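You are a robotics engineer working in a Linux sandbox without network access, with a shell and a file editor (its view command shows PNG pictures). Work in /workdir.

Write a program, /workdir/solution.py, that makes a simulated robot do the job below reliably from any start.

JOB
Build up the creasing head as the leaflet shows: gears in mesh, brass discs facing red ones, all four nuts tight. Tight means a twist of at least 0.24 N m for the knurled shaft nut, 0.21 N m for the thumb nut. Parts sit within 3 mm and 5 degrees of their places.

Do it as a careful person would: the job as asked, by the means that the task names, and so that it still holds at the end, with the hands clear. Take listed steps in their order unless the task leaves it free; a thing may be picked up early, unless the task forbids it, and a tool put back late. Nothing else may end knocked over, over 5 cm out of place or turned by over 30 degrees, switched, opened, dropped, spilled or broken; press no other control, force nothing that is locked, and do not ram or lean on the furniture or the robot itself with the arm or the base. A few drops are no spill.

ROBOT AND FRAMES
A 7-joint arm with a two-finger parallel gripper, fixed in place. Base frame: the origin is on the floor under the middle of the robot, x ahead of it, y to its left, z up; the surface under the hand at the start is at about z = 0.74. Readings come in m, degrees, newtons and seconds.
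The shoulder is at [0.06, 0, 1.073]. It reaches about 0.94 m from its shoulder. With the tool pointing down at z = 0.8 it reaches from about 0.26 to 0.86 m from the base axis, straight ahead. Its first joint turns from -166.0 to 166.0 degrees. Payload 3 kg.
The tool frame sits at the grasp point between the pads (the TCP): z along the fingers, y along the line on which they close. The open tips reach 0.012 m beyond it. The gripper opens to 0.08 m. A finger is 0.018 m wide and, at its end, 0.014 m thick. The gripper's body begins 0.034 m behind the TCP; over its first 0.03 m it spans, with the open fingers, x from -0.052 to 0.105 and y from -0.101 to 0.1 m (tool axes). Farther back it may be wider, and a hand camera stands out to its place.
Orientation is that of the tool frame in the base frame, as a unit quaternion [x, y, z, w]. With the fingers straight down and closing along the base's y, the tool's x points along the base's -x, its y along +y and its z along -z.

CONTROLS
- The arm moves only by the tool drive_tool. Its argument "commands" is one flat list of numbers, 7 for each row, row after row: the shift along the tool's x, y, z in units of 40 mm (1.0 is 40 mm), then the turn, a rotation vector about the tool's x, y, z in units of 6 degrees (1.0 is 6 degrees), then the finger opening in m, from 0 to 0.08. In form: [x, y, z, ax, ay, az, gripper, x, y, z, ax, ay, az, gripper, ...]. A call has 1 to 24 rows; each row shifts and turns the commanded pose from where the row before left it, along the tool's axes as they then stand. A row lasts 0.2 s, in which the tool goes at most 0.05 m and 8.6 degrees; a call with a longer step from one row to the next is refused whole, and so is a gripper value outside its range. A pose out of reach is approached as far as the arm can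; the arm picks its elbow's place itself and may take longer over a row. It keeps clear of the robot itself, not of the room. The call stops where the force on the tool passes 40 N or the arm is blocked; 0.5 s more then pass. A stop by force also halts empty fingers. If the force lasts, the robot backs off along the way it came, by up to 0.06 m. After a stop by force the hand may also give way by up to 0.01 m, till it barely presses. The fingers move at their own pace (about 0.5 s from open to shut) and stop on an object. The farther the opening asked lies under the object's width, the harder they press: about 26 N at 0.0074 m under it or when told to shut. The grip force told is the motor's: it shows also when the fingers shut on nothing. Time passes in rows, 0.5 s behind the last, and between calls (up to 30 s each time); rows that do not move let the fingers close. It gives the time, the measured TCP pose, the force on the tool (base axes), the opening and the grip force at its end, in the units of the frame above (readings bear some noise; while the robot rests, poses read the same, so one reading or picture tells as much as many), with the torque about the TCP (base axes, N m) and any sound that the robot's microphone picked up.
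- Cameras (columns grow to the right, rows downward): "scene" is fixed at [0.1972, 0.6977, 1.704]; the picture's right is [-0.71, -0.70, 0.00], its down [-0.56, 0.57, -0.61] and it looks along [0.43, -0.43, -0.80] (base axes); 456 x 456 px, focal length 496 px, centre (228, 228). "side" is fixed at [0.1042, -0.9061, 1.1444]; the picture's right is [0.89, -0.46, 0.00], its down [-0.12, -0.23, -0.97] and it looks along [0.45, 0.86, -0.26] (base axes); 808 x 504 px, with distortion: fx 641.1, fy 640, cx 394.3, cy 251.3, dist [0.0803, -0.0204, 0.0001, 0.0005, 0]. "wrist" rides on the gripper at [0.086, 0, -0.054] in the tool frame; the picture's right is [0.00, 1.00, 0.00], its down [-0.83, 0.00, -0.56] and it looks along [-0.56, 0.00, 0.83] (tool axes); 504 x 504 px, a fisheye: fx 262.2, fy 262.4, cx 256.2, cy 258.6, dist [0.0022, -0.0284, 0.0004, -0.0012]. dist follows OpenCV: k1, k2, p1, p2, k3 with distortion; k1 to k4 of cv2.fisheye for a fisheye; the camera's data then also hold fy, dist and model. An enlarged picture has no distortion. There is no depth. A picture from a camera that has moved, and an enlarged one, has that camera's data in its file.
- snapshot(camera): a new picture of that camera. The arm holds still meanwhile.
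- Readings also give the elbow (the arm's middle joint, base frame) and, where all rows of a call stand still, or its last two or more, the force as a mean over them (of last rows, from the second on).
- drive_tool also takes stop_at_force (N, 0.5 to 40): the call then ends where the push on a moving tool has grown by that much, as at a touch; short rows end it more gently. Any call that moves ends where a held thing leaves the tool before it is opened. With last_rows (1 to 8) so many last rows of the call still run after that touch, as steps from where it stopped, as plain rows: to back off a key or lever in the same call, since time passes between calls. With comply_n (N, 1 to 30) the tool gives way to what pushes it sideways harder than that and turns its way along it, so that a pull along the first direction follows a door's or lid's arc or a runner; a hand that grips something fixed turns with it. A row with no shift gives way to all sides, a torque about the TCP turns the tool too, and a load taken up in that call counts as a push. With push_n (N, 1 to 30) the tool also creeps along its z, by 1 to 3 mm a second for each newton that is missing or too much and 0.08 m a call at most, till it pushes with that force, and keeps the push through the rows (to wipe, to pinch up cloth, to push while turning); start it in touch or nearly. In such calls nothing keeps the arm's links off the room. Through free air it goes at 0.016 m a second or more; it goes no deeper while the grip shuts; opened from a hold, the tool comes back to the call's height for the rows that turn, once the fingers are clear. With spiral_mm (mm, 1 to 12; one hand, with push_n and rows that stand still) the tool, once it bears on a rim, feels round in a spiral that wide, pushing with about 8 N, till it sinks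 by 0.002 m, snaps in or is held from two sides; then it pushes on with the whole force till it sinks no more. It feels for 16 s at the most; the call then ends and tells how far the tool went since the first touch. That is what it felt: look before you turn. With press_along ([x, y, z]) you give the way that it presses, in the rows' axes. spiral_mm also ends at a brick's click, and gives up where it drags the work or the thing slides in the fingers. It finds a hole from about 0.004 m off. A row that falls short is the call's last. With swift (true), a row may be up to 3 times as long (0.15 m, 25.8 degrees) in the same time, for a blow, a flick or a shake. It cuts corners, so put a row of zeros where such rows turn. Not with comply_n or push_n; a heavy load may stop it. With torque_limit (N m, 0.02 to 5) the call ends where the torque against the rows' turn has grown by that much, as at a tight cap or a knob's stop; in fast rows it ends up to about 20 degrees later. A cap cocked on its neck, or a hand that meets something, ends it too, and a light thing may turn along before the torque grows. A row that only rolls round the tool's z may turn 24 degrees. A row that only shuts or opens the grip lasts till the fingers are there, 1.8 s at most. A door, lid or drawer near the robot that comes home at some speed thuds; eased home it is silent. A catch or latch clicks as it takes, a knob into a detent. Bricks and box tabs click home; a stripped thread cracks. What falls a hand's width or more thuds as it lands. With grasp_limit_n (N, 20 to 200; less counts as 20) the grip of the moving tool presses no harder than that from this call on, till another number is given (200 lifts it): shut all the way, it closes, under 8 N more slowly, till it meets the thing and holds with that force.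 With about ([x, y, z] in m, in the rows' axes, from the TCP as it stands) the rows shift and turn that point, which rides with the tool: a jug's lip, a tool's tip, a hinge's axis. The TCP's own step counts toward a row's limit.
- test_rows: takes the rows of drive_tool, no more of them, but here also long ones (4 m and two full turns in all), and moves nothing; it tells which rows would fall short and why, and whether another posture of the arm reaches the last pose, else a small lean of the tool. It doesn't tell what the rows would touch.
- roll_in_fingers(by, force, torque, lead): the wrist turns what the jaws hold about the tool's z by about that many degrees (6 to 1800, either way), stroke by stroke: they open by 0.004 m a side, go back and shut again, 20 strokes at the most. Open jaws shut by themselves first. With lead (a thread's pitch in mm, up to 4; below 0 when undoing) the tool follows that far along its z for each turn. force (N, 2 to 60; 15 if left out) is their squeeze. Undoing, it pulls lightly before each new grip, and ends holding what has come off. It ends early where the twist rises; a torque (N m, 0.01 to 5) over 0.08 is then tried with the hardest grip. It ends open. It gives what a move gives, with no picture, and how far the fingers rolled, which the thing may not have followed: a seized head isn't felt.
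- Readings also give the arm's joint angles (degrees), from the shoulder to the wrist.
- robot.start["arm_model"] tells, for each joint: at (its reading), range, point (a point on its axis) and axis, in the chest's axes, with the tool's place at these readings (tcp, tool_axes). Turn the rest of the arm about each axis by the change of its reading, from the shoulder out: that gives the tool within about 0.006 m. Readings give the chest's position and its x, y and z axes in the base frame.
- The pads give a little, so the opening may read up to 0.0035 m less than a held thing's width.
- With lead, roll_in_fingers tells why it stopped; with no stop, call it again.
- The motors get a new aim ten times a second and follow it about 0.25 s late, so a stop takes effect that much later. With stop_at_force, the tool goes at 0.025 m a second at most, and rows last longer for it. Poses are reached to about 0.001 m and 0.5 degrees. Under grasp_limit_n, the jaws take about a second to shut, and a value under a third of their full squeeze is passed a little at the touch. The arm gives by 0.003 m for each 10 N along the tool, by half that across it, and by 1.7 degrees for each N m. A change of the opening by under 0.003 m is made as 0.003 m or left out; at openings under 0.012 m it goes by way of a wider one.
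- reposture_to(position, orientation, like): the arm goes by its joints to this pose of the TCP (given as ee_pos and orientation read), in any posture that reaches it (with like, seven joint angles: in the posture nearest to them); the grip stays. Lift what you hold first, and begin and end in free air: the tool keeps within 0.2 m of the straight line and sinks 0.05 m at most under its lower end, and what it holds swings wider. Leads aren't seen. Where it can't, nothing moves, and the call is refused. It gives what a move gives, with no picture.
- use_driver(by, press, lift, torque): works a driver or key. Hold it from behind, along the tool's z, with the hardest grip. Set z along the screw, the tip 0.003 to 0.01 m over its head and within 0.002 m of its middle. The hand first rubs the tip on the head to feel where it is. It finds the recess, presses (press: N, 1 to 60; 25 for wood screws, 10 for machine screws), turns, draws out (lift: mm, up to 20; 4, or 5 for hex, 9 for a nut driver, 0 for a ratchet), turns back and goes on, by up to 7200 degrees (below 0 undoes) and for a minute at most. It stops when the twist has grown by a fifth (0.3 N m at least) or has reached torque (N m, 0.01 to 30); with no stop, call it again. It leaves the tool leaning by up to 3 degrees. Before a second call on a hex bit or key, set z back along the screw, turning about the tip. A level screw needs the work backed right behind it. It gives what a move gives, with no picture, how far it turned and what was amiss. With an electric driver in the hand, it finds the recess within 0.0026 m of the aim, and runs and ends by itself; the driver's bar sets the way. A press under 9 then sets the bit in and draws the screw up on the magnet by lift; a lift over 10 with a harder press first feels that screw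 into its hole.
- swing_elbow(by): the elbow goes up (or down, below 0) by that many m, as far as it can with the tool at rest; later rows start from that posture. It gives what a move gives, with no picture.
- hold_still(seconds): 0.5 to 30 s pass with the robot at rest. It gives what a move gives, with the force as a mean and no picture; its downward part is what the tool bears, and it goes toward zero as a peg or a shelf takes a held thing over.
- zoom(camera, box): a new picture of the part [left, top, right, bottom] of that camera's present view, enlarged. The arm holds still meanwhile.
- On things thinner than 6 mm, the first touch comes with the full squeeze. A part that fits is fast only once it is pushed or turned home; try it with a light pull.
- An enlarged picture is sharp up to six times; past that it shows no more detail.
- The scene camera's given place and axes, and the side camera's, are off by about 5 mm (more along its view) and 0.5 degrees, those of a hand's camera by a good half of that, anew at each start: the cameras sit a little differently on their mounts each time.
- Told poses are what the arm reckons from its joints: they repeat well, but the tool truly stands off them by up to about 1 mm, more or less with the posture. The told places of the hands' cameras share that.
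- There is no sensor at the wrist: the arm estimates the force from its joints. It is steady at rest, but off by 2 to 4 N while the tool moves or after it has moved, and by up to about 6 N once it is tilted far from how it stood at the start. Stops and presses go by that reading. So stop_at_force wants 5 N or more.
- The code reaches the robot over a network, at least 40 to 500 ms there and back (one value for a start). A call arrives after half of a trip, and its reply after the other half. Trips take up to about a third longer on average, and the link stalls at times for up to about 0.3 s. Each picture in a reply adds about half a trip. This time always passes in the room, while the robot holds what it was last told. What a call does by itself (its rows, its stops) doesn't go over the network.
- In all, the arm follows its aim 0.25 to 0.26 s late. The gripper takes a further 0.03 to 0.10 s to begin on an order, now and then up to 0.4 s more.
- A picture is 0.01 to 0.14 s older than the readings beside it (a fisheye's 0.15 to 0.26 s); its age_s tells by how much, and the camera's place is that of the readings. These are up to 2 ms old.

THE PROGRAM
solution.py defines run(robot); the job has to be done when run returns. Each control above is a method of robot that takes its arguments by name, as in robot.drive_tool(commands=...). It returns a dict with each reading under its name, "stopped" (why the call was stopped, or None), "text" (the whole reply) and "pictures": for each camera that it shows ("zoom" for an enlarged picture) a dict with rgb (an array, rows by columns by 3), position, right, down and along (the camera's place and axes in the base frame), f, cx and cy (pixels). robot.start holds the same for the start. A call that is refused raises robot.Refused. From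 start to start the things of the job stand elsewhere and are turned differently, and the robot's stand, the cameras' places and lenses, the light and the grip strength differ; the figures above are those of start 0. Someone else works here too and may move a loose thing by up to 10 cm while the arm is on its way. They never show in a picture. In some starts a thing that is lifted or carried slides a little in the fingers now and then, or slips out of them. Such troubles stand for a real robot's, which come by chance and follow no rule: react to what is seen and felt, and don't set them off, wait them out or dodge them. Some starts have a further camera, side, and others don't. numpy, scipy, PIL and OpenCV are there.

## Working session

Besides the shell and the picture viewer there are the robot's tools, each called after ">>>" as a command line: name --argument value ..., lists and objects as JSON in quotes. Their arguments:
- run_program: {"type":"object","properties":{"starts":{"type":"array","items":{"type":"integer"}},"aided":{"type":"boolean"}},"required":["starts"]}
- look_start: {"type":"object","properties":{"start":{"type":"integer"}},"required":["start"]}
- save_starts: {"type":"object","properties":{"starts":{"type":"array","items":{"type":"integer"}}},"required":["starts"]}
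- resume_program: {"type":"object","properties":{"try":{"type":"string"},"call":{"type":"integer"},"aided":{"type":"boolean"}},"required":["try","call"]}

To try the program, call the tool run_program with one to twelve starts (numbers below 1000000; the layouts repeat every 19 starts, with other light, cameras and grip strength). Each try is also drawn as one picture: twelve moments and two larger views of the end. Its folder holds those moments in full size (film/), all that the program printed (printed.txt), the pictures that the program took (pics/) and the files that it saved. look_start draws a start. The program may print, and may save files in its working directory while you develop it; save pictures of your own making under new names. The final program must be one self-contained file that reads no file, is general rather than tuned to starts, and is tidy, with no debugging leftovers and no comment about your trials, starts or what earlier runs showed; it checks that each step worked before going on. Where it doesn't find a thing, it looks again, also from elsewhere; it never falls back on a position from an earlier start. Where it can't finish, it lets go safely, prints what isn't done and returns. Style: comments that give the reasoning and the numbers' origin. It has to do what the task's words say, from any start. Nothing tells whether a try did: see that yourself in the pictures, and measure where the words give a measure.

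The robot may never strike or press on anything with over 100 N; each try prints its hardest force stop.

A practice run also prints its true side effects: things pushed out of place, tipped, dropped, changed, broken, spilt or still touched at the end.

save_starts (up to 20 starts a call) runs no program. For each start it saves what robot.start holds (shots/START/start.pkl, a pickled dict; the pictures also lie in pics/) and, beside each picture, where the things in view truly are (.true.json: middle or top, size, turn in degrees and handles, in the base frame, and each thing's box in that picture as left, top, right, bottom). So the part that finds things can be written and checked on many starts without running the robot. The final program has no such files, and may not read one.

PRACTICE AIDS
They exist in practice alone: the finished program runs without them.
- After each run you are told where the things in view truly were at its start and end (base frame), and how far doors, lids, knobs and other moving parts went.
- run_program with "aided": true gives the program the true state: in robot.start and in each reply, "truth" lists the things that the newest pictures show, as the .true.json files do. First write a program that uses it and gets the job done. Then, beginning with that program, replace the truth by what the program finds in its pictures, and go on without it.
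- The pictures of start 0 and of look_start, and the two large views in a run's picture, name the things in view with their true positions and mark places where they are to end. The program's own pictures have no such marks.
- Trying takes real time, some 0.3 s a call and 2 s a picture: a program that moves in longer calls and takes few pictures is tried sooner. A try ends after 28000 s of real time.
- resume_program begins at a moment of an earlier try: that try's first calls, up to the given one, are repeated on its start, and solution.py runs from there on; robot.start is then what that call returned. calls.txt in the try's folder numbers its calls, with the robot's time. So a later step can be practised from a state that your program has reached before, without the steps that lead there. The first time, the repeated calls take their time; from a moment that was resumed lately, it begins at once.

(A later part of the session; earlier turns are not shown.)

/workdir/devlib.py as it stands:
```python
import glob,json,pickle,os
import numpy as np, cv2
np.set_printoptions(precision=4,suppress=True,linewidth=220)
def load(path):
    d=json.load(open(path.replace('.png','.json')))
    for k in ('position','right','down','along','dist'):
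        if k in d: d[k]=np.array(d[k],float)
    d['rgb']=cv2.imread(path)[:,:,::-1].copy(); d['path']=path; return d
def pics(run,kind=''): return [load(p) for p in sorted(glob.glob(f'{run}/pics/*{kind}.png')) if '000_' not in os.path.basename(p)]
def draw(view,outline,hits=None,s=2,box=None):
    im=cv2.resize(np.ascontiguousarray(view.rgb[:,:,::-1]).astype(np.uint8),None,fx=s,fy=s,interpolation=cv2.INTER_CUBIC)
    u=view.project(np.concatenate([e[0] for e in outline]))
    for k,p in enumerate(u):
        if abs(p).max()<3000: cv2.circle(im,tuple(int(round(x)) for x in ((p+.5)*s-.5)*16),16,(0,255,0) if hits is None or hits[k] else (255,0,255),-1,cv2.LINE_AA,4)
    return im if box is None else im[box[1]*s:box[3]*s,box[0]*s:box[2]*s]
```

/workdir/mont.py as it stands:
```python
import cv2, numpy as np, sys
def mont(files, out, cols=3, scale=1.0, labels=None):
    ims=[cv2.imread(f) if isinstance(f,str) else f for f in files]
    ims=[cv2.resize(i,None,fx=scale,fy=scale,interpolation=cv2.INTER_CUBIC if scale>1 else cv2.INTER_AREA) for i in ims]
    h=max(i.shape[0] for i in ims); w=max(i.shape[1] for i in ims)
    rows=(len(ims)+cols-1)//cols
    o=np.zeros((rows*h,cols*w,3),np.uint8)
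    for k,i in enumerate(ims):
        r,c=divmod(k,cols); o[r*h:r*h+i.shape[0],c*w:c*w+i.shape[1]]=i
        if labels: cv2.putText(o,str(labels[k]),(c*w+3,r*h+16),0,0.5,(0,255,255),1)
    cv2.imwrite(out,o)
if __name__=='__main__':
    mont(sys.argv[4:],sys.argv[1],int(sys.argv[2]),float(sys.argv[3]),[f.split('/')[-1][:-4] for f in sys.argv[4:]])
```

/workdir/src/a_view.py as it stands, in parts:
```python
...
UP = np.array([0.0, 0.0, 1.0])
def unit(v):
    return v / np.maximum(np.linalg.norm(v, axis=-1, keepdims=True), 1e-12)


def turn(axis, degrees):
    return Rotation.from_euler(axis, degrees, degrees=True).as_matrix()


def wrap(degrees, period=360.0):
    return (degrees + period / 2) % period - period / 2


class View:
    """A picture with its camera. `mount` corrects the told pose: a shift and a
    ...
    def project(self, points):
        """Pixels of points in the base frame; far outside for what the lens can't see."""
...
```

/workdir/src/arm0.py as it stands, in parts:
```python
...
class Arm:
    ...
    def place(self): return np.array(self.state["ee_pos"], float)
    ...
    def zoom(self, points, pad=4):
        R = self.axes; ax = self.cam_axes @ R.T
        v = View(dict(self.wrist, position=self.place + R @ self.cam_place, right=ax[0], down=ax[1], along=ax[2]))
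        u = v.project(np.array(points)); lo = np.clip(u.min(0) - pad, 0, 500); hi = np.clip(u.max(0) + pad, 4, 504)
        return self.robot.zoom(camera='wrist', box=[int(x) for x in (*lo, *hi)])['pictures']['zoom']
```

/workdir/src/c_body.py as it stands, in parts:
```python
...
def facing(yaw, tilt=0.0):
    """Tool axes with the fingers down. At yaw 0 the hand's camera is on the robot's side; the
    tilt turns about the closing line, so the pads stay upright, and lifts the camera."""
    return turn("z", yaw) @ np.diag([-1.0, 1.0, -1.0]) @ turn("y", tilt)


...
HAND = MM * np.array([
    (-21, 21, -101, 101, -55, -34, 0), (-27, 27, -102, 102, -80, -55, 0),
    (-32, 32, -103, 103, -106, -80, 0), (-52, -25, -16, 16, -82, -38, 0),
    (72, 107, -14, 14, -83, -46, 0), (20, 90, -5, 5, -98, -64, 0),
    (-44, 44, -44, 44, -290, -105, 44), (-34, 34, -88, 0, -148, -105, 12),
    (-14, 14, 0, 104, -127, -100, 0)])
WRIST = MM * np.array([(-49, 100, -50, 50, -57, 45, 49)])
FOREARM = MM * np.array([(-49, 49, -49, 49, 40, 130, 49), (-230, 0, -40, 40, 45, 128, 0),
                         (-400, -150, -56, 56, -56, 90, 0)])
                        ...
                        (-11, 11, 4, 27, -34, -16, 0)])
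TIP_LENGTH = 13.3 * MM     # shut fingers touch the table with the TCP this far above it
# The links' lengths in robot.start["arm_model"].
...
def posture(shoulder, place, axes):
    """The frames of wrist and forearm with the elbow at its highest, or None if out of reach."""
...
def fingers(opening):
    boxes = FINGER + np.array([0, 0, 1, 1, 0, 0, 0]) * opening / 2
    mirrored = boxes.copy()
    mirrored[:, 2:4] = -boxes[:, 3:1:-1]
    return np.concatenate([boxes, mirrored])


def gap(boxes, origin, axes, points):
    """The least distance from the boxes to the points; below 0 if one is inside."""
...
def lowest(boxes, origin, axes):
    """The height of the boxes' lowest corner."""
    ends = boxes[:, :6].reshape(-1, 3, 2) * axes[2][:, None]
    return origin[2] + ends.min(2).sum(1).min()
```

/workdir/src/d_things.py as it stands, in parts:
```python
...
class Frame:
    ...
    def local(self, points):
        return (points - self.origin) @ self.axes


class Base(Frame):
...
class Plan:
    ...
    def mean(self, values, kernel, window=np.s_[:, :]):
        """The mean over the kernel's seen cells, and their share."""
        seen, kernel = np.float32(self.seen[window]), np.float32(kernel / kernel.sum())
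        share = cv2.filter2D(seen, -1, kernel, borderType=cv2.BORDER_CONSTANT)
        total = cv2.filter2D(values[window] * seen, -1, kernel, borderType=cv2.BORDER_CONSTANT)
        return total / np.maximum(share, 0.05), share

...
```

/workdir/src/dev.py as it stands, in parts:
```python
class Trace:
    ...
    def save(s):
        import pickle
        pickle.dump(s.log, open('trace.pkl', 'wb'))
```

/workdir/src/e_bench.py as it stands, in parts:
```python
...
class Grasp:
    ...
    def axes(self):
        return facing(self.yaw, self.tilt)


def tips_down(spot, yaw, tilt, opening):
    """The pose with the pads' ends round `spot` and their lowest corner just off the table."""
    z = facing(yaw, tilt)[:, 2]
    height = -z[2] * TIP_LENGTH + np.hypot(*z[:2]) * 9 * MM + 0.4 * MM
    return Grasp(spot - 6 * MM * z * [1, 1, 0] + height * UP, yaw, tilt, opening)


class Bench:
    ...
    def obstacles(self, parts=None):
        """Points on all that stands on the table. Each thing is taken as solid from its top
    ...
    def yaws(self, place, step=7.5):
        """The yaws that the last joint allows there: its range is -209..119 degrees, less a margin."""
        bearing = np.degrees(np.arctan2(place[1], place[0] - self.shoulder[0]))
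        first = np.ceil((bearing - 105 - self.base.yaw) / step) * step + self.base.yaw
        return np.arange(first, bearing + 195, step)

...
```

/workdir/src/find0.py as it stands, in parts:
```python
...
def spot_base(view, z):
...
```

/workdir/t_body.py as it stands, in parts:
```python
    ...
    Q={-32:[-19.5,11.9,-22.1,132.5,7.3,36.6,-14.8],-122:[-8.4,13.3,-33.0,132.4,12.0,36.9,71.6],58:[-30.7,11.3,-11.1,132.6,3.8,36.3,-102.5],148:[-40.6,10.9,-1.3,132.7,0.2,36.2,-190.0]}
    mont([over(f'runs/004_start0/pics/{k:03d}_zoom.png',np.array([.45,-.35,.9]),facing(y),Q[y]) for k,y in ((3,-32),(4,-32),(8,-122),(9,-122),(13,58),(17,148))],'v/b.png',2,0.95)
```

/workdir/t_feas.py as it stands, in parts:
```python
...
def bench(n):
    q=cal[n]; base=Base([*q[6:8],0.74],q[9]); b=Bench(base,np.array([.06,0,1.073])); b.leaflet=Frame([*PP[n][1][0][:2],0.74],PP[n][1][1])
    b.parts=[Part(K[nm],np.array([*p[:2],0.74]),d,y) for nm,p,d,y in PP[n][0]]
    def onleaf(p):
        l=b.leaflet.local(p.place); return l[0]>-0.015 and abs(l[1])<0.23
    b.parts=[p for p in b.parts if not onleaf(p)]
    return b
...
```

```bash
cd /workdir && cat > t_feas2.py <<'E'
from t_feas import *
def rooms(b,g,pts):
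    links=posture(b.shoulder,g.place,g.axes)
    if links is None: return np.full(5,-1.0)
    return np.array([lowest(HAND,g.place,g.axes)-.74,gap(fingers(g.opening),g.place,g.axes,pts),gap(HAND,g.place,g.axes,pts),gap(WRIST,*links[0],pts),gap(FOREARM,*links[1],pts)])
for n,xy in ((1,(133,-33)),(2,(186,-42)),(2,(160,-122)),(5,(88,98)),(5,(36,-136)),(10,(145,-62)),(17,(233,-75)),(18,(150,-47)),(18,(97,3))):
    b=bench(n); p=min(b.parts,key=lambda p:np.hypot(*(b.base.local(p.place)[:2]*1000-xy))); pts=b.obstacles(); D=2*p.kind.radius
    print(n,p.kind.name,xy,f'r={np.hypot(*p.place[:2]):.3f}')
    for mode in (0,1):
      G=[]
      for t in range(-36,49,4):
        for y in b.yaws(p.place,7.5):
          for off in ((0,) if mode==0 else (-1,1)):
            o=D+0.010 if off==0 else 0.08
            g=tips_down(p.place,y,t,o); g.place=g.place+g.axes[:,1]*off*(0.04-D/2-0.004)+UP*(p.kind.height-0.0065); g.off=off; G.append(g)
      R=np.array([rooms(b,g,pts) for g in G]); S=(R-[.005,-.012,.002,.005,.008]).min(1)-(R[:,1]<0.003)
      k=np.argmax(S); print('    ',f'yaw {G[k].yaw-b.base.yaw:.0f} tilt {G[k].tilt} off {G[k].off}',(R[k]*1000).round(0))
E
python t_feas2.py
```

```text
1 long yellow spacer (133, -33) r=0.844
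     yaw 38 tilt 4 off 0 [68.  5. 35. 34. 29.]
     yaw 150 tilt -4 off 1 [68.  4. 31. 22. 38.]
2 shaft nut (186, -42) r=0.880
     yaw 22 tilt -12 off 0 [46.  5. 29. 13. 43.]
     yaw 45 tilt -8 off 1 [53.  4. 26. 20. 51.]
2 short blue spacer (160, -122) r=0.881
     yaw 128 tilt 12 off 0 [47.  5. 34. -5. 12.]
     yaw -128 tilt 44 off -1 [13.  4. 11. 11. 21.]
5 long yellow spacer (88, 98) r=0.823
     yaw 188 tilt -8 off 0 [67.  5. 37. 22. 30.]
     yaw 165 tilt -12 off 1 [60.  4. 36. 29. 30.]
5 short blue spacer (36, -136) r=0.748
     yaw 112 tilt -24 off 0 [20.  3. 16. 38. 29.]
     yaw -75 tilt 36 off 1 [22.  4. 23. 30. 30.]
10 red disc (145, -62) r=0.870
     yaw 135 tilt 8 off 0 [53.  5. 31.  3.  4.]
     yaw 7 tilt -4 off 1 [54.  4. 27.  5. 19.]
17 medium green spacer (233, -75) r=0.922
     yaw 172 tilt 24 off 0 [43.  5. 51. 13. 15.]
     yaw 22 tilt -24 off 1 [28.  4. 41. 16. 41.]
18 shaft nut (150, -47) r=0.872
     yaw 8 tilt -16 off 0 [ 38.   5.  21. -24.  -8.]
     yaw -22 tilt -16 off 1 [ 38.   4.  19. -23. -20.]
18 long yellow spacer (97, 3) r=0.813
     yaw 142 tilt -4 off 0 [68.  5. 23. 23. 24.]
     yaw 180 tilt -4 off 1 [68.  4. 30. 26. 24.]
```

```bash
cd /workdir && cat > src/f_arm.py <<'E'


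# ---------------------------------------------------------------- moving and looking
class Arm:
    """Drives the tool to poses given as place, yaw and tilt. Rows are relative, so it keeps
    track of the pose, and takes it anew from each picture and after each stop."""

    def __init__(self, robot):
        self.robot, self.reading = robot, robot.start
        self.lens = robot.start["pictures"]["wrist"]
        self.mount = np.zeros(6)
        self.opening = OPEN
        self.shoulder = np.array(robot.start["arm_model"]["joints"][1]["point"]) + robot.start["chest position"]
        self.take_reading()

    def take_reading(self):
        self.place = np.array(self.reading["ee_pos"], float)
        self.axes = Rotation.from_quat(self.reading["orientation"]).as_matrix()

    def bearing(self, place):
        return np.degrees(np.arctan2(*(place - self.shoulder)[1::-1]))

    @property
    def yaw(self):
        """The yaw as the last joint has it: within 180 degrees of its range's middle."""
        middle = self.bearing(self.place) + 45
        return middle + wrap(np.degrees(np.arctan2(-self.axes[0, 1], self.axes[1, 1])) - middle)

    @property
    def tilt(self):
        return np.degrees(np.arctan2(-self.axes[2, 0], -self.axes[2, 2]))

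    @property
    def width(self):
        return self.reading["gripper_width"]

    @property
    def force(self):
        return np.array(self.reading["contact_force"], float)

    def follow(self, poses, **options):
        """Goes through (place, axes, opening), a row each. Tells whether it got to the end."""
        for first in range(0, len(poses), 24):
            rows = []
            for place, axes, self.opening in poses[first:first + 24]:
                spin = Rotation.from_matrix(self.axes.T @ axes).as_rotvec(degrees=True)
                rows += [*(place - self.place) @ self.axes / 0.04, *spin / 6, self.opening]
                self.place, self.axes = np.array(place, float), axes
            self.reading = self.robot.drive_tool(commands=[round(float(v), 6) for v in rows], **options)
            if self.reading["stopped"] or any("out of reach" in key for key in self.reading):
                self.take_reading()
                return False
        return True

    def path(self, place, yaw, tilt, step):
        """Poses on the way, curved round the shoulder so that all of them are within reach."""
        def polar(point):
            return [np.hypot(*(point - self.shoulder)[:2]), self.bearing(point), point[2]]

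        start, end = np.array([*polar(self.place), self.yaw, self.tilt]), np.array([*polar(place), yaw, tilt])
        change = end - start
        length = np.linalg.norm([change[0], np.radians(change[1]) * max(start[0], end[0]), change[2]])
        count = int(max(length / step, np.hypot(*change[3:]) / 8.0)) + 1
        return [(self.shoulder * [1, 1, 0] + turn("z", bearing) @ [radius, 0, z], facing(*angles))
                for radius, bearing, z, *angles in start + change * np.arange(1, count + 1)[:, None] / count]

    def move(self, place, yaw=None, tilt=None, opening=None, step=0.048, **options):
        yaw, tilt = self.yaw if yaw is None else yaw, self.tilt if tilt is None else tilt
        opening = self.opening if opening is None else opening
        return self.follow([(*pose, opening) for pose in self.path(place, yaw, tilt, step)], **options)

    def shift(self, by, step=0.048, **options):
        """A straight move that leaves the tool's axes as they are."""
        count = int(np.linalg.norm(by) / step) + 1
        return self.follow([(self.place + by * (k + 1) / count, self.axes, self.opening) for k in range(count)],
                           **options)

    def grip(self, opening):
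        self.follow([(self.place, self.axes, opening)])

    def look(self, points=None):
        """A picture from the hand camera: all of its view, or enlarged round the points."""
        time.sleep(0.3)     # its pictures are up to 0.26 s old
        if points is None:
            picture = self.robot.snapshot(camera="wrist")["pictures"]["wrist"]
        else:
            pixels = self.view_from(self.place, self.axes).project(np.array(points))
            pixels = np.clip(pixels[pixels[:, 0] > -1e3].reshape(-1, 2), 0, 504)
            middle = (pixels.min(0) + pixels.max(0)) / 2 if len(pixels) else np.full(2, 252.0)
            # Under 84 of the 504 px (six times) nothing is gained.
            half = min(np.abs(pixels - middle).max(initial=39) + 3, 252)
            middle = np.clip(middle, half, 504 - half)
            box = [int(v) for v in (*(middle - half), *(middle + half))]
            picture = self.robot.zoom(camera="wrist", box=box)["pictures"]["zoom"]
        return View(picture, self.mount)
E
python - <<'E'
import pickle,json
s=pickle.load(open('/workdir/shots/0/start.pkl','rb')); print(s.keys()); print(json.dumps(s['arm_model'])[:900])
s=pickle.load(open('/workdir/shots/18/start.pkl','rb')); print({k:s[k] for k in ('ee_pos','orientation','joint angles','chest position','chest axes')})
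import glob
for f in sorted(glob.glob('/workdir/surv/18/pics/*.json'))[-4:]: print(f[-14:],open(f).read())
E
grep zoom surv/18/trace.txt; tail -n 3 runs/015_start0/trace.txt | cut -c1-400
```

```text
dict_keys(['stopped', 'text', 'clock', 'ee_pos', 'orientation', 'contact_force', 'torque', 'gripper_width', 'grip_force', 'joint angles', 'elbow', 'chest position', 'chest axes', 'pictures', 'arm_model'])
{"at": [0.06, -33.9, -0.58, 147.82, -0.47, 65.97, -0.35], "range": [[-164.0, 164.0], [-99.0, 99.0], [-164.0, 164.0], [6.0, 174.0], [-164.0, 164.0], [-33.0, 179.0], [-209.0, 119.0]], "point": [[0.06, 0.0, 0.0], [0.06, 0.0, 0.0], [-0.1162, -0.0002, 0.2623], [-0.0478, -0.0009, 0.3083], [0.3367, -0.0033, 0.228], [0.3367, -0.0033, 0.228], [0.4249, -0.0039, 0.1211]], "axis": [[0.0, 0.0, 1.0], [-0.001, 1.0, 0.0], [-0.5577, -0.0006, 0.8301], [0.0073, 1.0, 0.0056], [0.9141, -0.0044, -0.4055], [0.004, 1.0, -0.0019], [0.0018, -0.0019, -1.0]], "slides": [false, false, false, false, false, false, false], "tcp": [0.4251, -0.0041, 0.0211], "tool_axes": [[-1.0, -0.002, -0.0018], [-0.002, 1.0, -0.0019], [0.0018, -0.0019, -1.0]]}
{'ee_pos': [0.4412, -0.1233, 1.0773], 'orientation': [0.0, 1.0, 0.0, 0.0], 'joint angles': [-16.6, -26.1, -1.3, 144.3, -0.6, 61.8, -17.4], 'chest position': [-0.0, 0.0001, 1.0731], 'chest axes': [[1.0, 0.0, 0.0], [0.0, 1.0, 0.0], [0.0, 0.0, 1.0]]}
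/013_zoom.json {"position": [0.3691, -0.5129, 1.0546], "right": [0.712, 0.7022, -0.0036], "down": [0.5825, -0.5878, 0.5615], "along": [0.3921, -0.4019, -0.8274], "f": 597.8, "cx": 253.8, "cy": 445.4, "age_s": 0.167}
015_wrist.json {"position": [0.3678, -0.6352, 1.0541], "right": [-0.7013, 0.7129, 0.0001], "down": [0.5893, 0.5797, 0.5627], "along": [0.4011, 0.3947, -0.8267], "f": 262.2, "cx": 256.2, "cy": 258.6, "fy": 262.4, "dist": [0.0022, -0.0284, 0.0004, -0.0012], "model": "fisheye", "age_s": 0.174}
018_wrist.json {"position": [0.4907, -0.6358, 1.0543], "right": [-0.7104, -0.7038, 0.0026], "down": [-0.5819, 0.5895, 0.5603], "along": [-0.3958, 0.3966, -0.8283], "f": 262.2, "cx": 256.2, "cy": 258.6, "fy": 262.4, "dist": [0.0022, -0.0284, 0.0004, -0.0012], "model": "fisheye", "age_s": 0.172}
/019_zoom.json {"position": [0.4907, -0.6358, 1.0543], "right": [-0.7106, -0.7036, 0.0026], "down": [-0.5817, 0.5896, 0.5603], "along": [-0.3957, 0.3967, -0.8282], "f": 601.1, "cx": 255.2, "cy": 446.4, "age_s": 0.163}
11 [24] zoom {'camera': 'wrist', 'box': [155, 169, 356, 189]}
16 [35] zoom {'camera': 'wrist', 'box': [155, 169, 355, 189]}
22 [34] drive_tool {'commands': 4} 31.0 [0.5, -0.251, 0.8498] [-0.488, 0.846, -0.107, -0.188] [1.4, -2.8, 0.2] [0.44, -0.02, -0.17] 0.08 0.1 [-12.9, 17.8, -11.8, 132.3, -35.4, 38.7, -54.5] None {}
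23 [36] zoom {'camera': 'side', 'box': [198, 8, 483, 318]}
24 [37] zoom {'camera': 'scene', 'box': [372, 34, 456, 182]}
```

```bash
cd /workdir && python - <<'E'
s=open('src/f_arm.py').read()
s=s.replace('''        self.shoulder = np.array(robot.start["arm_model"]["joints"][1]["point"]) + robot.start["chest position"]
        self.take_reading()
''','''        self.shoulder = np.add(robot.start["arm_model"]["point"][1], robot.start["chest position"])
        self.seats = []
        self.take_reading()
        self.take_pose(View(self.lens))
''')
s=s.replace('''    def bearing(self''','''    def take_pose(self, view):
        """The camera's told pose is steadier than the tool's. The mean over all pictures of how
        the two differ is the camera's seat on the hand, and with it one gives the other."""
        self.take_reading()
        self.seats.append(np.vstack([view.told_eye - self.place, view.told_axes]) @ self.axes)
        seat = np.mean(self.seats, 0)
        self.seat = seat[0], Rotation.from_matrix(seat[1:]).as_matrix()
        self.axes = view.told_axes.T @ self.seat[1]
        self.place = view.told_eye - self.axes @ self.seat[0]

    def view_from(self, place, axes):
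        """The hand camera as it would stand with the tool at that pose."""
        right, down, along = self.seat[1] @ axes.T
        told = dict(self.lens, position=place + axes @ self.seat[0], right=right, down=down, along=along)
        return View(told, self.mount)

    def bearing(self''')
s=s.replace('''        return View(picture, self.mount)
''','''        view = View(picture, self.mount)
        self.take_pose(view)
        return view
''')
open('src/f_arm.py','w').write(s)
s=open('src/c_body.py').read()
s=s.replace('TIP_LENGTH = 13.3','OPEN = 0.08\nTIP_LENGTH = 13.3')
open('src/c_body.py','w').write(s)
E
cat > src/test3.py <<'E'

def run(robot):
    robot=Trace(robot); a=Arm(robot)
    B=np.array([0.6606,0.0499,0.0]); sh=a.shoulder
    def pose_for(stud,link,local,yaw,tilt,z):
        p=stud+[0.13,0,0]; p[2]=z
        for _ in range(10):
            o,R=posture(sh,p,facing(yaw,tilt))[link]; q=o+R@np.array(local); p[:2]+=(stud-q)[:2]
        return p
    for side,link,local in [(1,0,(0,0,-0.065)),(1,0,(0,0,-0.045)),(1,0,(0,0,-0.02)),(-1,0,(0,0,0.03)),(-1,0,(0,0,0.06)),(-1,0,(0,0,0.09)),(-1,0,(0,0,0.115)),(-1,1,(-0.04,0,0.085)),(1,0,(0.04,0,-0.02)),(1,0,(-0.03,0,-0.02))]:
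        stud=B+[0,side*0.092,0.926]; yaw,tilt=170,16
        p=pose_for(stud,link,local,yaw,tilt,0.80)
        a.move([*a.place[:2],0.97]); a.move(np.array([*p[:2],0.97]),yaw,tilt,0.03); a.move(np.array([*p[:2],0.83]),step=0.03,stop_at_force=10)
        ok=a.move(np.array([*p[:2],0.765]),step=0.0015,stop_at_force=6)
        q=np.array(a.reading['joint angles']); m=robot.start['arm_model']; R=np.eye(3); t=np.zeros(3); P=[];A=[]
        for k in range(7):
            pt=R@np.array(m['point'][k])+t; ax=R@np.array(m['axis'][k]); P.append(pt+[0,0,1.073]); A.append(ax)
            Q=Rotation.from_rotvec(unit(ax)*(q[k]-m['at'][k]),degrees=True).as_matrix(); R=Q@R; t=Q@(t-pt)+pt
        L=posture(sh,a.place,a.axes); pin=unit(A[5]); out=np.cross(a.axes[:,2],pin); W=np.stack([out,np.cross(pin,out),pin],1); F=np.stack([A[4],np.cross(pin,A[4]),pin],1)
        print(local,'free' if ok else 'HIT',a.place.round(4),a.force,'wrist err',((P[4]-L[0][0])*1000).round(0),'stud in W',((stud-P[4])@W*1000).round(0),'in F',((stud-P[4])@F*1000).round(0),'gaps',np.round([gap(WRIST,P[4],W,stud[None])*1000,gap(FOREARM,P[4],F,stud[None])*1000]))
    a.move(np.array([*a.place[:2],0.97]))
    robot.save()
E
cat src/a_view.py src/c_body.py src/f_arm.py src/dev.py src/test3.py > solution.py; sed -i 's/a.move(\[\*a.place\[:2\],0.97\])/a.move(np.array([*a.place[:2],0.97]))/' solution.py; python -c "import solution"
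```

```text
(no output)
```

>>> run_program --starts '[0]'

```text
start 0: the program crashed; ended at 7 s after 3 calls; force stops 0; side effects: none; picture: runs/016_start0/film.png
truly, at the start (base frame, m): drive gear middle [0.447, 0.356, 0.746], turned 47.0 degrees; short blue spacer middle [0.628, -0.256, 0.746], turned -30.0 degrees; brass creasing disc middle [0.493, 0.491, 0.747], turned -161.0 degrees; long yellow spacer middle [0.598, -0.153, 0.754], turned -48.0 degrees; brass creasing disc middle [0.633, 0.392, 0.747], turned -79.0 degrees; medium green spacer middle [0.56, -0.229, 0.75], turned -115.0 degrees; brass creasing disc middle [0.645, 0.288, 0.747], turned 107.0 degrees; drive gear middle [0.584, 0.173, 0.746], turned 38.0 degrees; short blue spacer middle [0.793, -0.018, 0.746], turned -140.0 degrees; red grooved disc middle [0.737, 0.089, 0.747], turned -109.0 degrees; long yellow spacer middle [0.685, -0.099, 0.754], turned 12.0 degrees; red grooved disc middle [0.873, 0.054, 0.747], turned -152.0 degrees; medium green spacer middle [0.734, 0.386, 0.75], turned -113.0 degrees; red grooved disc middle [0.843, -0.097, 0.747], turned 29.0 degrees; bridge bar middle [0.471, 0.045, 0.746], turned -4.0 degrees; knurled shaft nut middle [0.81, -0.331, 0.747], turned 18.0 degrees
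truly, at the end (base frame, m): drive gear middle [0.447, 0.356, 0.746], turned 47.0 degrees; short blue spacer middle [0.628, -0.256, 0.746], turned -30.0 degrees; brass creasing disc middle [0.493, 0.491, 0.747], turned -161.0 degrees; long yellow spacer middle [0.598, -0.153, 0.754], turned -48.0 degrees; brass creasing disc middle [0.633, 0.392, 0.747], turned -79.0 degrees; medium green spacer middle [0.56, -0.229, 0.75], turned -115.0 degrees; brass creasing disc middle [0.645, 0.288, 0.747], turned 107.0 degrees; drive gear middle [0.584, 0.173, 0.746], turned 38.0 degrees; short blue spacer middle [0.793, -0.018, 0.746], turned -140.0 degrees; red grooved disc middle [0.737, 0.089, 0.747], turned -109.0 degrees; long yellow spacer middle [0.685, -0.099, 0.754], turned 12.0 degrees; red grooved disc middle [0.873, 0.054, 0.747], turned -152.0 degrees; medium green spacer middle [0.734, 0.386, 0.75], turned -113.0 degrees; red grooved disc middle [0.843, -0.097, 0.747], turned 29.0 degrees; bridge bar middle [0.471, 0.045, 0.746], turned -4.0 degrees; knurled shaft nut middle [0.81, -0.331, 0.747], turned 18.0 degrees
Traceback (most recent call last):
  File "solution.py", line 314, in run
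    a.move(np.array([*a.place[:2],0.97])); a.move(np.array([*p[:2],0.97]),yaw,tilt,0.03); a.move(np.array([*p[:2],0.83]),step=0.03,stop_at_force=10)
                                                                                          ~~~~~~^^^^^^^^^^^^^^^^^^^^^^^^^^^^^^^^^^^^^^^^^^^^^^^^^^^^
  File "solution.py", line 246, in move
    return self.follow([(*pose, opening) for pose in self.path(place, yaw, tilt, step)], **options)
           ~~~~~~~~~~~^^^^^^^^^^^^^^^^^^^^^^^^^^^^^^^^^^^^^^^^^^^^^^^^^^^^^^^^^^^^^^^^^^^^^^^^^^^^^
  File "solution.py", line 225, in follow
    self.reading = self.robot.drive_tool(commands=[round(float(v), 6) for v in rows], **options)
                   ~~~~~~~~~~~~~~~~~~~~~^^^^^^^^^^^^^^^^^^^^^^^^^^^^^^^^^^^^^^^^^^^^^^^^^^^^^^^^
  File "solution.py", line 283, in call
    r = getattr(s._r, name)(**kw)
Refused: row 1 steps farther than a row can; nothing moved
```

```bash
cd /workdir && sed -i 's/np.arctan2(-self.axes\[2, 0\], -self.axes\[2, 2\])/np.arctan2(self.axes[2, 0], -self.axes[2, 2])/' src/f_arm.py && sed -i 's/a.move(\[\*a.place\[:2\],0.97\])/a.move(np.array([*a.place[:2],0.97]))/' src/test3.py && cat src/a_view.py src/c_body.py src/f_arm.py src/dev.py src/test3.py > solution.py
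```

```text
(no output)
```

>>> run_program --starts '[0]'

```text
start 0: the program ran to its end; ended at 178 s after 49 calls; force stops 0; side effects: none; picture: runs/017_start0/film.png
truly, at the start (base frame, m): drive gear middle [0.447, 0.356, 0.746], turned 47.0 degrees; short blue spacer middle [0.628, -0.256, 0.746], turned -30.0 degrees; brass creasing disc middle [0.493, 0.491, 0.747], turned -161.0 degrees; long yellow spacer middle [0.598, -0.153, 0.754], turned -48.0 degrees; brass creasing disc middle [0.633, 0.392, 0.747], turned -79.0 degrees; medium green spacer middle [0.56, -0.229, 0.75], turned -115.0 degrees; brass creasing disc middle [0.645, 0.288, 0.747], turned 107.0 degrees; drive gear middle [0.584, 0.173, 0.746], turned 38.0 degrees; short blue spacer middle [0.793, -0.018, 0.746], turned -140.0 degrees; red grooved disc middle [0.737, 0.089, 0.747], turned -109.0 degrees; long yellow spacer middle [0.685, -0.099, 0.754], turned 12.0 degrees; red grooved disc middle [0.873, 0.054, 0.747], turned -152.0 degrees; medium green spacer middle [0.734, 0.386, 0.75], turned -113.0 degrees; red grooved disc middle [0.843, -0.097, 0.747], turned 29.0 degrees; bridge bar middle [0.471, 0.045, 0.746], turned -4.0 degrees; knurled shaft nut middle [0.81, -0.331, 0.747], turned 18.0 degrees
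truly, at the end (base frame, m): drive gear middle [0.447, 0.356, 0.746], turned 47.0 degrees; short blue spacer middle [0.628, -0.256, 0.746], turned -30.0 degrees; brass creasing disc middle [0.493, 0.491, 0.747], turned -161.0 degrees; long yellow spacer middle [0.598, -0.153, 0.754], turned -48.0 degrees; brass creasing disc middle [0.633, 0.392, 0.747], turned -79.0 degrees; medium green spacer middle [0.56, -0.229, 0.75], turned -115.0 degrees; brass creasing disc middle [0.645, 0.288, 0.747], turned 107.0 degrees; drive gear middle [0.584, 0.173, 0.746], turned 38.0 degrees; short blue spacer middle [0.793, -0.018, 0.746], turned -140.0 degrees; red grooved disc middle [0.737, 0.089, 0.747], turned -109.0 degrees; long yellow spacer middle [0.685, -0.099, 0.754], turned 12.0 degrees; red grooved disc middle [0.873, 0.054, 0.747], turned -152.0 degrees; medium green spacer middle [0.734, 0.386, 0.75], turned -113.0 degrees; red grooved disc middle [0.843, -0.097, 0.747], turned 29.0 degrees; bridge bar middle [0.471, 0.045, 0.746], turned -4.0 degrees; knurled shaft nut middle [0.81, -0.331, 0.747], turned 18.0 degrees
(0, 0, -0.065) free [0.7533 0.235  0.765 ] [-0.9 -2.3  0.8] wrist err [ 5. -6.  4.] stud in W [-14.  34. -47.] in F [ 24.  28. -47.] gaps [-10.  87.]
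(0, 0, -0.045) HIT [0.7713 0.2177 0.7868] [ 0.3 -1.4  1.1] wrist err [ 5. -8.  2.] stud in W [-16.  46. -24.] in F [ 33.  35. -24.] gaps [-1. 64.]
(0, 0, -0.02) HIT [0.7867 0.1908 0.7944] [ 0.7 -2.6  0.4] wrist err [ 5. -9.  2.] stud in W [-13.  48.   1.] in F [36. 34.  1.] gaps [-1. 39.]
(0, 0, 0.03) HIT [ 0.7992 -0.0893  0.8037] [ 0.6 -2.6  0.8] wrist err [ -0. -15.   0.] stud in W [-7. 49. 48.] in F [41. 27. 48.] gaps [3. 0.]
(0, 0, 0.06) HIT [ 0.7911 -0.1245  0.8163] [ 0.2 -2.6 -0.2] wrist err [ -2. -17.   0.] stud in W [-5. 62. 79.] in F [54. 31. 79.] gaps [30. 13.]
(0, 0, 0.09) HIT [ 0.7784 -0.163   0.7974] [-1.1 -0.9  2.1] wrist err [ -2. -18.   0.] stud in W [  7.  44. 109.] in F [ 43.  11. 109.] gaps [30. -4.]
(0, 0, 0.115) free [ 0.7615 -0.1884  0.765 ] [-0.2 -3.   2.2] wrist err [ -5. -22.  -1.] stud in W [ 24.  18. 134.] in F [ 25. -17. 134.] gaps [30.  4.]
(-0.04, 0, 0.085) HIT [ 0.8089 -0.1636  0.8001] [ 0.1 -1.6  1.3] wrist err [ -3. -18.   0.] stud in W [-22.  39. 110.] in F [ 24.  38. 110.] gaps [30. -4.]
(0.04, 0, -0.02) HIT [0.7482 0.1739 0.798 ] [ 0.3 -1.6  0.5] wrist err [  8. -11.   3.] stud in W [27. 61.  0.] in F [67.  1.  0.] gaps [11. 43.]
(-0.03, 0, -0.02) HIT [0.8151 0.2041 0.7829] [-0.3 -1.9  0.7] wrist err [  7. -12.   3.] stud in W [-41.  29.   5.] in F [ 1. 50.  5.] gaps [ 0. 35.]
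```

```bash
cd /workdir && cat > t_probe.py <<'E'
from t_feas import *
st=pickle.load(open('shots/0/start.pkl','rb')); m=st['arm_model']; b=bench(0); b.base=Base([0.6606,0.0499,0.74],b.base.yaw); pts=b.obstacles()
def fk(q):
    R=np.eye(3); t=np.zeros(3); P=[];A=[]
    for k in range(7):
        pt=R@np.array(m['point'][k])+t; ax=R@np.array(m['axis'][k]); P.append(pt+[0,0,1.073]); A.append(unit(ax))
        Q=Rotation.from_rotvec(unit(ax)*(q[k]-m['at'][k]),degrees=True).as_matrix(); R=Q@R; t=Q@(t-pt)+pt
    return P,A
if __name__=='__main__':
  for n,name,kw,r,_ in pickle.load(open('runs/017_start0/trace.pkl','rb')):
    if kw.get('stop_at_force')==6 and (r['stopped'] or r['ee_pos'][2]<0.767):
        P,A=fk(r['joint angles']); ax=Rotation.from_quat(r['orientation']).as_matrix(); pl=np.array(r['ee_pos'])
        pin=A[5]; out=np.cross(ax[:,2],pin); W=np.stack([out,np.cross(pin,out),pin],1); F=np.stack([A[4],np.cross(pin,A[4]),pin],1)
        sh=np.array([.06,0,1.073]); line=unit(P[4]-sh); e=P[3]-sh; e=unit(e-(e@line)*line); up=unit(UP-line[2]*line)
        tips=[((b.base.at(0,y,z)-P[4])@W*1000).round().astype(int).tolist() for y,z in ((-.092,.186),(-.025,.174),(.025,.174),(.092,.186))]
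        print(n,bool(r['stopped']),r['joint angles'],'swivel',np.degrees(np.arctan2(e@np.cross(line,up),e@up)).round(),np.round([gap(fingers(.03),pl,ax,pts)*1000,gap(HAND,pl,ax,pts)*1000,gap(WRIST,P[4],W,pts)*1000,gap(FOREARM,P[4],F,pts)*1000]),[t for t in tips if -80<t[2]<150])
        if n<12: print(r['text'][:500])
E
python t_probe.py
```

```text
10 True [10.8, 51.6, 7.4, 88.1, -27.4, 27.7, -132.5] swivel 6.0 [30. 26. -2. 55.] [[-59, 60, -74], [-16, 46, -24]]
clock: 41.2
ee_pos: [0.7713, 0.2177, 0.7868]
orientation: [0.986, -0.086, 0.144, 0.01]
contact_force: [0.3, -1.4, 1.1]
torque: [0.23, -0.17, 0.15]
gripper_width: 0.0302
grip_force: 0.0
joint angles: [10.8, 51.6, 7.4, 88.1, -27.4, 27.7, -132.5]
elbow: [0.351, 0.066, 1.205]
joints allow a turn about the tool's z of: [300.0, -90.0]
the wrist leant on something, up to 37 N
chest position: [-0.0, -0.0, 1.0729]
chest axes: [[1.0, 0.0, 0.0002], [0.0, 1.0, 0.0], [-0.0002, 0.0, 1.0]]
hardest press of bas
15 True [8.3, 51.8, 7.8, 86.6, -25.6, 28.6, -136.5] swivel 6.0 [30. 30. -1. 35.] [[-53, 62, -53], [-13, 48, 1]]
19 True [-16.0, 49.6, 10.0, 90.6, -18.0, 25.1, -165.4] swivel 8.0 [30. 30. -0. -0.] [[-7, 49, 48], [-5, 57, 116]]
23 True [-20.0, 47.7, 11.2, 92.2, -17.2, 25.3, -168.9] swivel 8.0 [30. 30. 30. 12.] [[-5, 62, 79], [-7, 70, 146]]
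28 True [-23.2, 49.3, 11.1, 92.8, -17.0, 22.7, -172.2] swivel 9.0 [30. 30. 30. -6.] [[7, 44, 109]]
33 False [-26.0, 52.0, 11.1, 93.6, -17.1, 19.8, -174.8] swivel 9.0 [30. 51. 30. -3.] [[24, 18, 134]]
38 True [-23.3, 53.8, 12.8, 83.9, -18.1, 27.4, -171.8] swivel 10.0 [30. 30. 30. -5.] [[-22, 39, 110]]
43 True [4.3, 45.6, 10.3, 98.2, -32.8, 24.2, -130.8] swivel 7.0 [43.  4. 10. 40.] [[-18, 76, -49], [27, 61, 0]]
48 True [5.9, 59.4, 13.0, 74.9, -31.0, 34.2, -134.9] swivel 11.0 [22.  2. -2. 29.] [[-82, 44, -47], [-41, 29, 5]]
```

```bash
cd /workdir && python - <<'E'
import pickle
for n,name,kw,r,_ in pickle.load(open('runs/017_start0/trace.pkl','rb')):
    if r.get('stopped'):
        t=r['text'].split('\n'); print(n,[x for x in t if not x.startswith(('clock','ee_pos','orien','contact','torque','grip','joint','elbow','chest'))])
E
```

```text
10 ['the wrist leant on something, up to 37 N', 'hardest press of base, trunk or arm so far: 31 N', 'stops so far: 1', 'stopped in row 13: the arm was blocked (hand on something outside); the commanded pose is now the measured one']
15 ['the wrist leant on something, up to 30 N', 'hardest press of base, trunk or arm so far: 31 N', 'stops so far: 2', 'stopped in row 6: the arm was blocked (hand on something outside); the commanded pose is now the measured one']
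19 ['the forearm leant on something, up to 20 N', 'hardest press of base, trunk or arm so far: 31 N', 'stops so far: 3', 'stopped in row 22: the arm was blocked; the commanded pose is now the measured one']
23 ['the forearm leant on something, up to 49 N', 'hardest press of base, trunk or arm so far: 45 N', 'stops so far: 4', 'stopped in row 23: the arm was blocked; the commanded pose is now the measured one']
28 ['the forearm leant on something, up to 34 N', 'hardest press of base, trunk or arm so far: 45 N', 'stops so far: 5', 'stopped in row 4: the arm was blocked; the commanded pose is now the measured one']
38 ['the forearm leant on something, up to 32 N', 'hardest press of base, trunk or arm so far: 45 N', 'stops so far: 6', 'stopped in row 3: the arm was blocked; the commanded pose is now the measured one']
43 ['the wrist leant on something, up to 47 N', 'hardest press of base, trunk or arm so far: 47 N', 'stops so far: 7', 'stopped in row 13: the arm was blocked (hand on something outside); the commanded pose is now the measured one']
48 ['the wrist leant on something, up to 36 N', 'hardest press of base, trunk or arm so far: 47 N', 'stops so far: 8', 'stopped in row 17: the arm was blocked (hand on something outside); the commanded pose is now the measured one']
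```

```bash
cd /workdir && for r in runs/00[5-9]_start0 runs/01[0-4]_start0; do echo $r $(ls $r/pics 2>/dev/null | grep zoom.png | tr '\n' ' ' | sed 's/_zoom.png//g'); done; ls runs | tr '\n' ' '
```

```text
runs/005_start0 013 019
runs/008_start0 008 018 025 035 043 053
runs/009_start0 062 071 079 093 098
runs/010_start0 081 095 100 103 105 108
runs/011_start0 103 209
runs/012_start0 211
runs/013_start0 220 225 226 237 240 243
runs/014_start0 003 004 005 009 010 011 014 015
002_start9 003_start0 004_start0 005_start0 005_start1 005_start2 005_start3 005_start4 005_start5 006_start10 006_start11 006_start12 006_start13 006_start14 006_start15 006_start16 006_start17 006_start6 006_start7 006_start8 006_start9 007_start18 008_start0 009_start0 010_start0 011_start0 012_start0 013_start0 014_start0 015_start0 016_start0 017_start0 
```

```bash
cd /workdir && python mont.py v/a.png 6 0.5 runs/008_start0/pics/0*_zoom.png runs/009_start0/pics/0*_zoom.png runs/010_start0/pics/*_zoom.png runs/011_start0/pics/*_zoom.png runs/013_start0/pics/*_zoom.png
```

```text
(no output)
```

View /workdir/v/a.png

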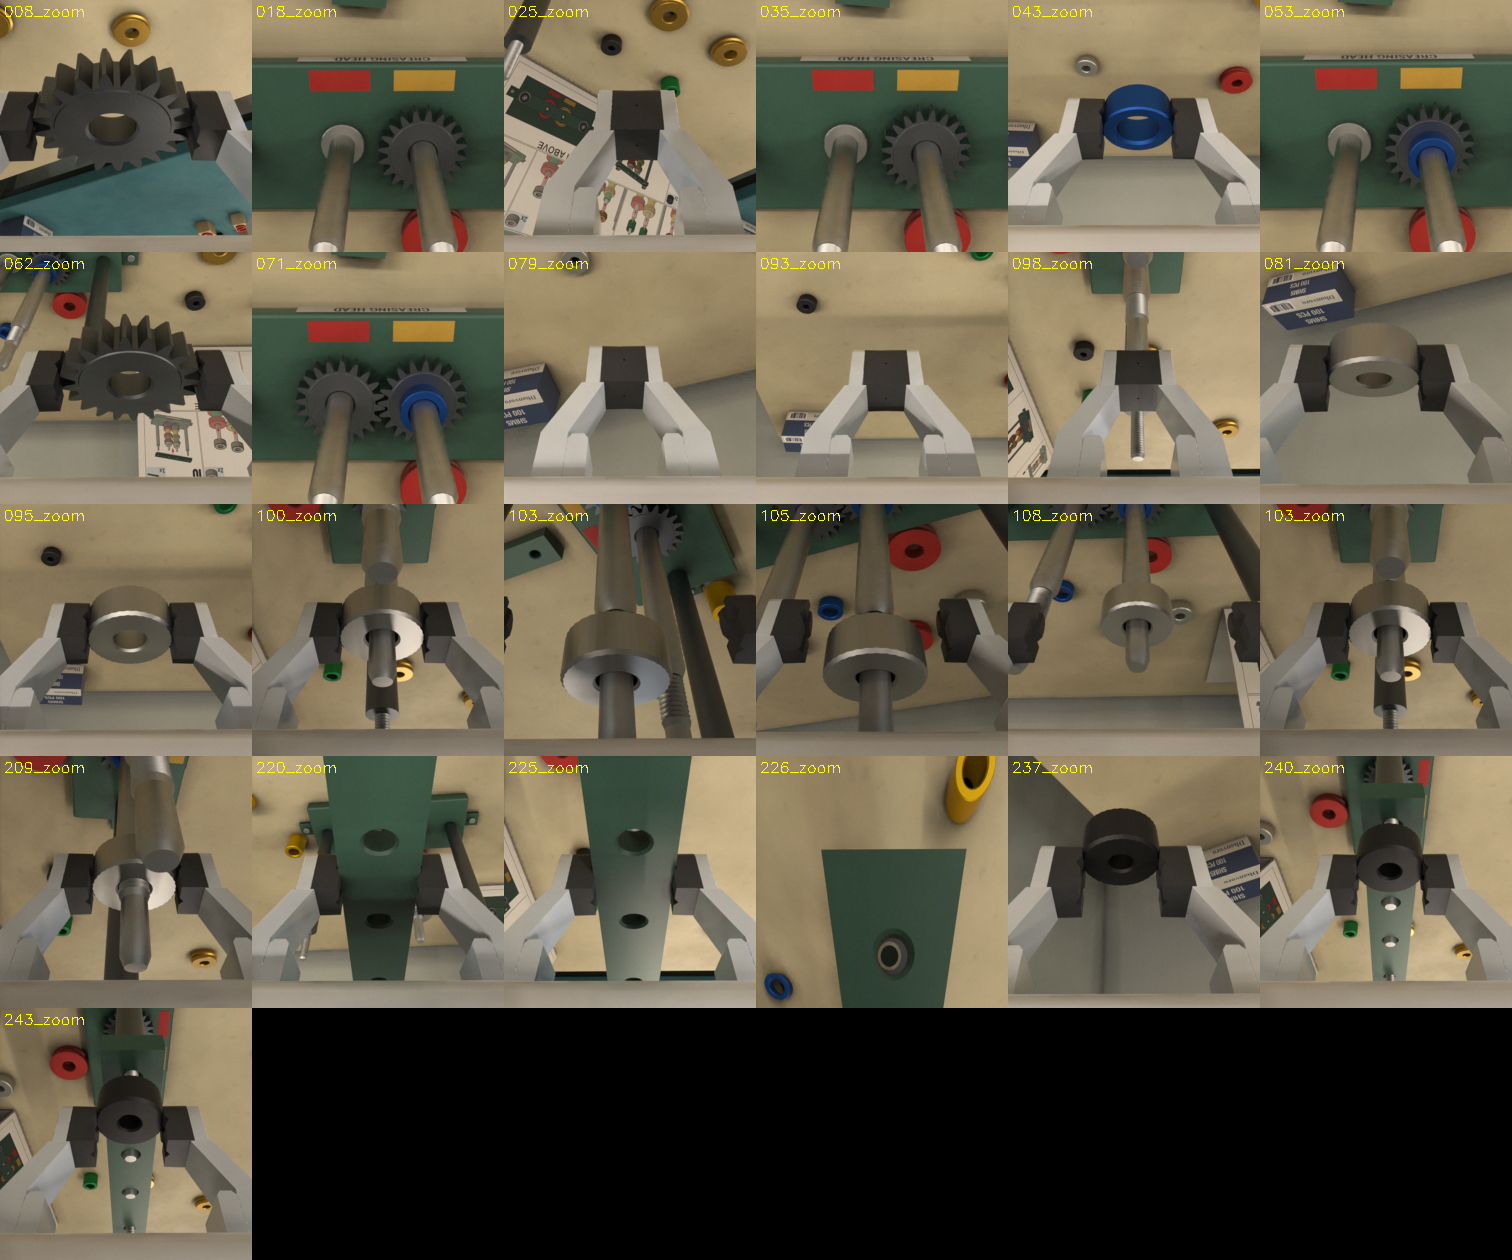

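```bash
cd /workdir && sed -n '/^def run/,$p' surv/18/solution.py; cat surv/18/printed.txt; python - <<'E'
import pickle,numpy as np
np.set_printoptions(precision=1,suppress=True,linewidth=200)
c=pickle.load(open('/workdir/cal.pkl','rb')); print(np.array([q[8] for q in c.values()])*1000)
E
cat > t_spot.py <<'E'
from devlib import *
for f in ('a_view','find0'): exec(open(f'src/{f}.py').read())
cal=pickle.load(open('cal.pkl','rb'))
for n in range(19):
    s=pickle.load(open(f'shots/{n}/start.pkl','rb')); o=[]
    for k,p in s['pictures'].items():
        sc,r=spot_base(View(p),0.755); o.append(f'{k} '+('-' if r is None else f'{sc:.2f} {np.hypot(*(r[0]-cal[n][6:9])[:2])*1000:.0f}mm {r[1]-cal[n][9]:.0f}'))
    print(n,' | '.join(o))
E
python t_spot.py
```

```text
def run(robot):
    robot=Trace(robot); a=Arm(robot)
    s,(B,yaw)=max((spot_base(View(p),0.755) for k,p in robot.start['pictures'].items() if k!='side'),key=lambda x:x[0])
    B[2]=0; R=turn('z',yaw); W=lambda x,y,z: B+R@[x,y,z]
    print(B,yaw)
    side=1 if (R.T@(a.place-B))[1]>0 else -1
    for x,y,z in ((-0.14,0.26*side,1.08),(-0.14,0,1.08),(-0.14,-0.26*side,1.08)):
        a.move(W(x,y,z),facing(yaw)); time.sleep(0.3); a.snap()
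    for dy in (-85,0,90,180):
        a.move(W(0,0,1.0),facing(yaw+dy)); time.sleep(0.4); a.snap()
        if dy in (0,180): a.zoom([W(0,-0.11,0.755),W(0,0.11,0.755)],10)
    robot.save()
[ 0.42961715 -0.57496569  0.        ] -45.302956439756976
[753.4 754.9 755.6 754.2 755.1 753.8 753.1 755.3 756.1 755.9 754.7 755.7 754.3 755.5 753.  755.2 756.  754.9 753.2]
0 scene 0.69 14mm 0 | wrist 0.80 5mm 0 | side 0.60 6mm -0
1 scene 0.67 7mm 1 | wrist 0.78 3mm 1 | side 0.58 16mm -1
2 scene 0.69 20mm 0 | wrist 0.81 2mm -0 | side 0.69 17mm -0
3 scene 0.67 8mm -0 | wrist 0.79 2mm -0 | side 0.56 28mm 0
4 scene 0.58 17mm -0 | wrist - | side -
5 scene 0.52 3mm 0 | wrist 0.79 5mm -0 | side 0.74 3mm -0
6 scene 0.55 11mm -0 | wrist 0.82 3mm -0 | side 0.69 4mm -1
7 scene 0.68 4mm -0 | wrist 0.68 10mm -0 | side 0.74 10mm 1
8 scene 0.69 20mm -0 | wrist 0.79 3mm -0 | side 0.60 18mm -1
9 scene 0.79 5mm -0 | wrist 0.74 7mm -0 | side 0.61 3mm -0
10 scene 0.62 11mm -0 | wrist 0.77 3mm -1 | side -
11 scene 0.54 9mm 0 | wrist 0.78 4mm -0 | side -
12 scene 0.77 12mm -1 | wrist 0.86 4mm 0 | side 0.65 10mm -1
13 scene 0.70 7mm 0 | wrist 0.81 5mm 0 | side 0.76 4mm -1
14 scene 0.67 16mm 0 | wrist 0.80 4mm -1 | side 0.63 5mm -0
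15 scene 0.54 4mm -0 | wrist 0.78 4mm 0 | side 0.65 13mm -1
16 scene 0.70 25mm 1 | wrist 0.83 2mm -1 | side 0.65 8mm 0
17 scene 0.69 16mm 1 | wrist 0.67 19mm 0 | side 0.76 8mm 0
18 scene 0.67 8mm -1 | wrist 0.73 3mm -0 | side 0.65 7mm -1
```

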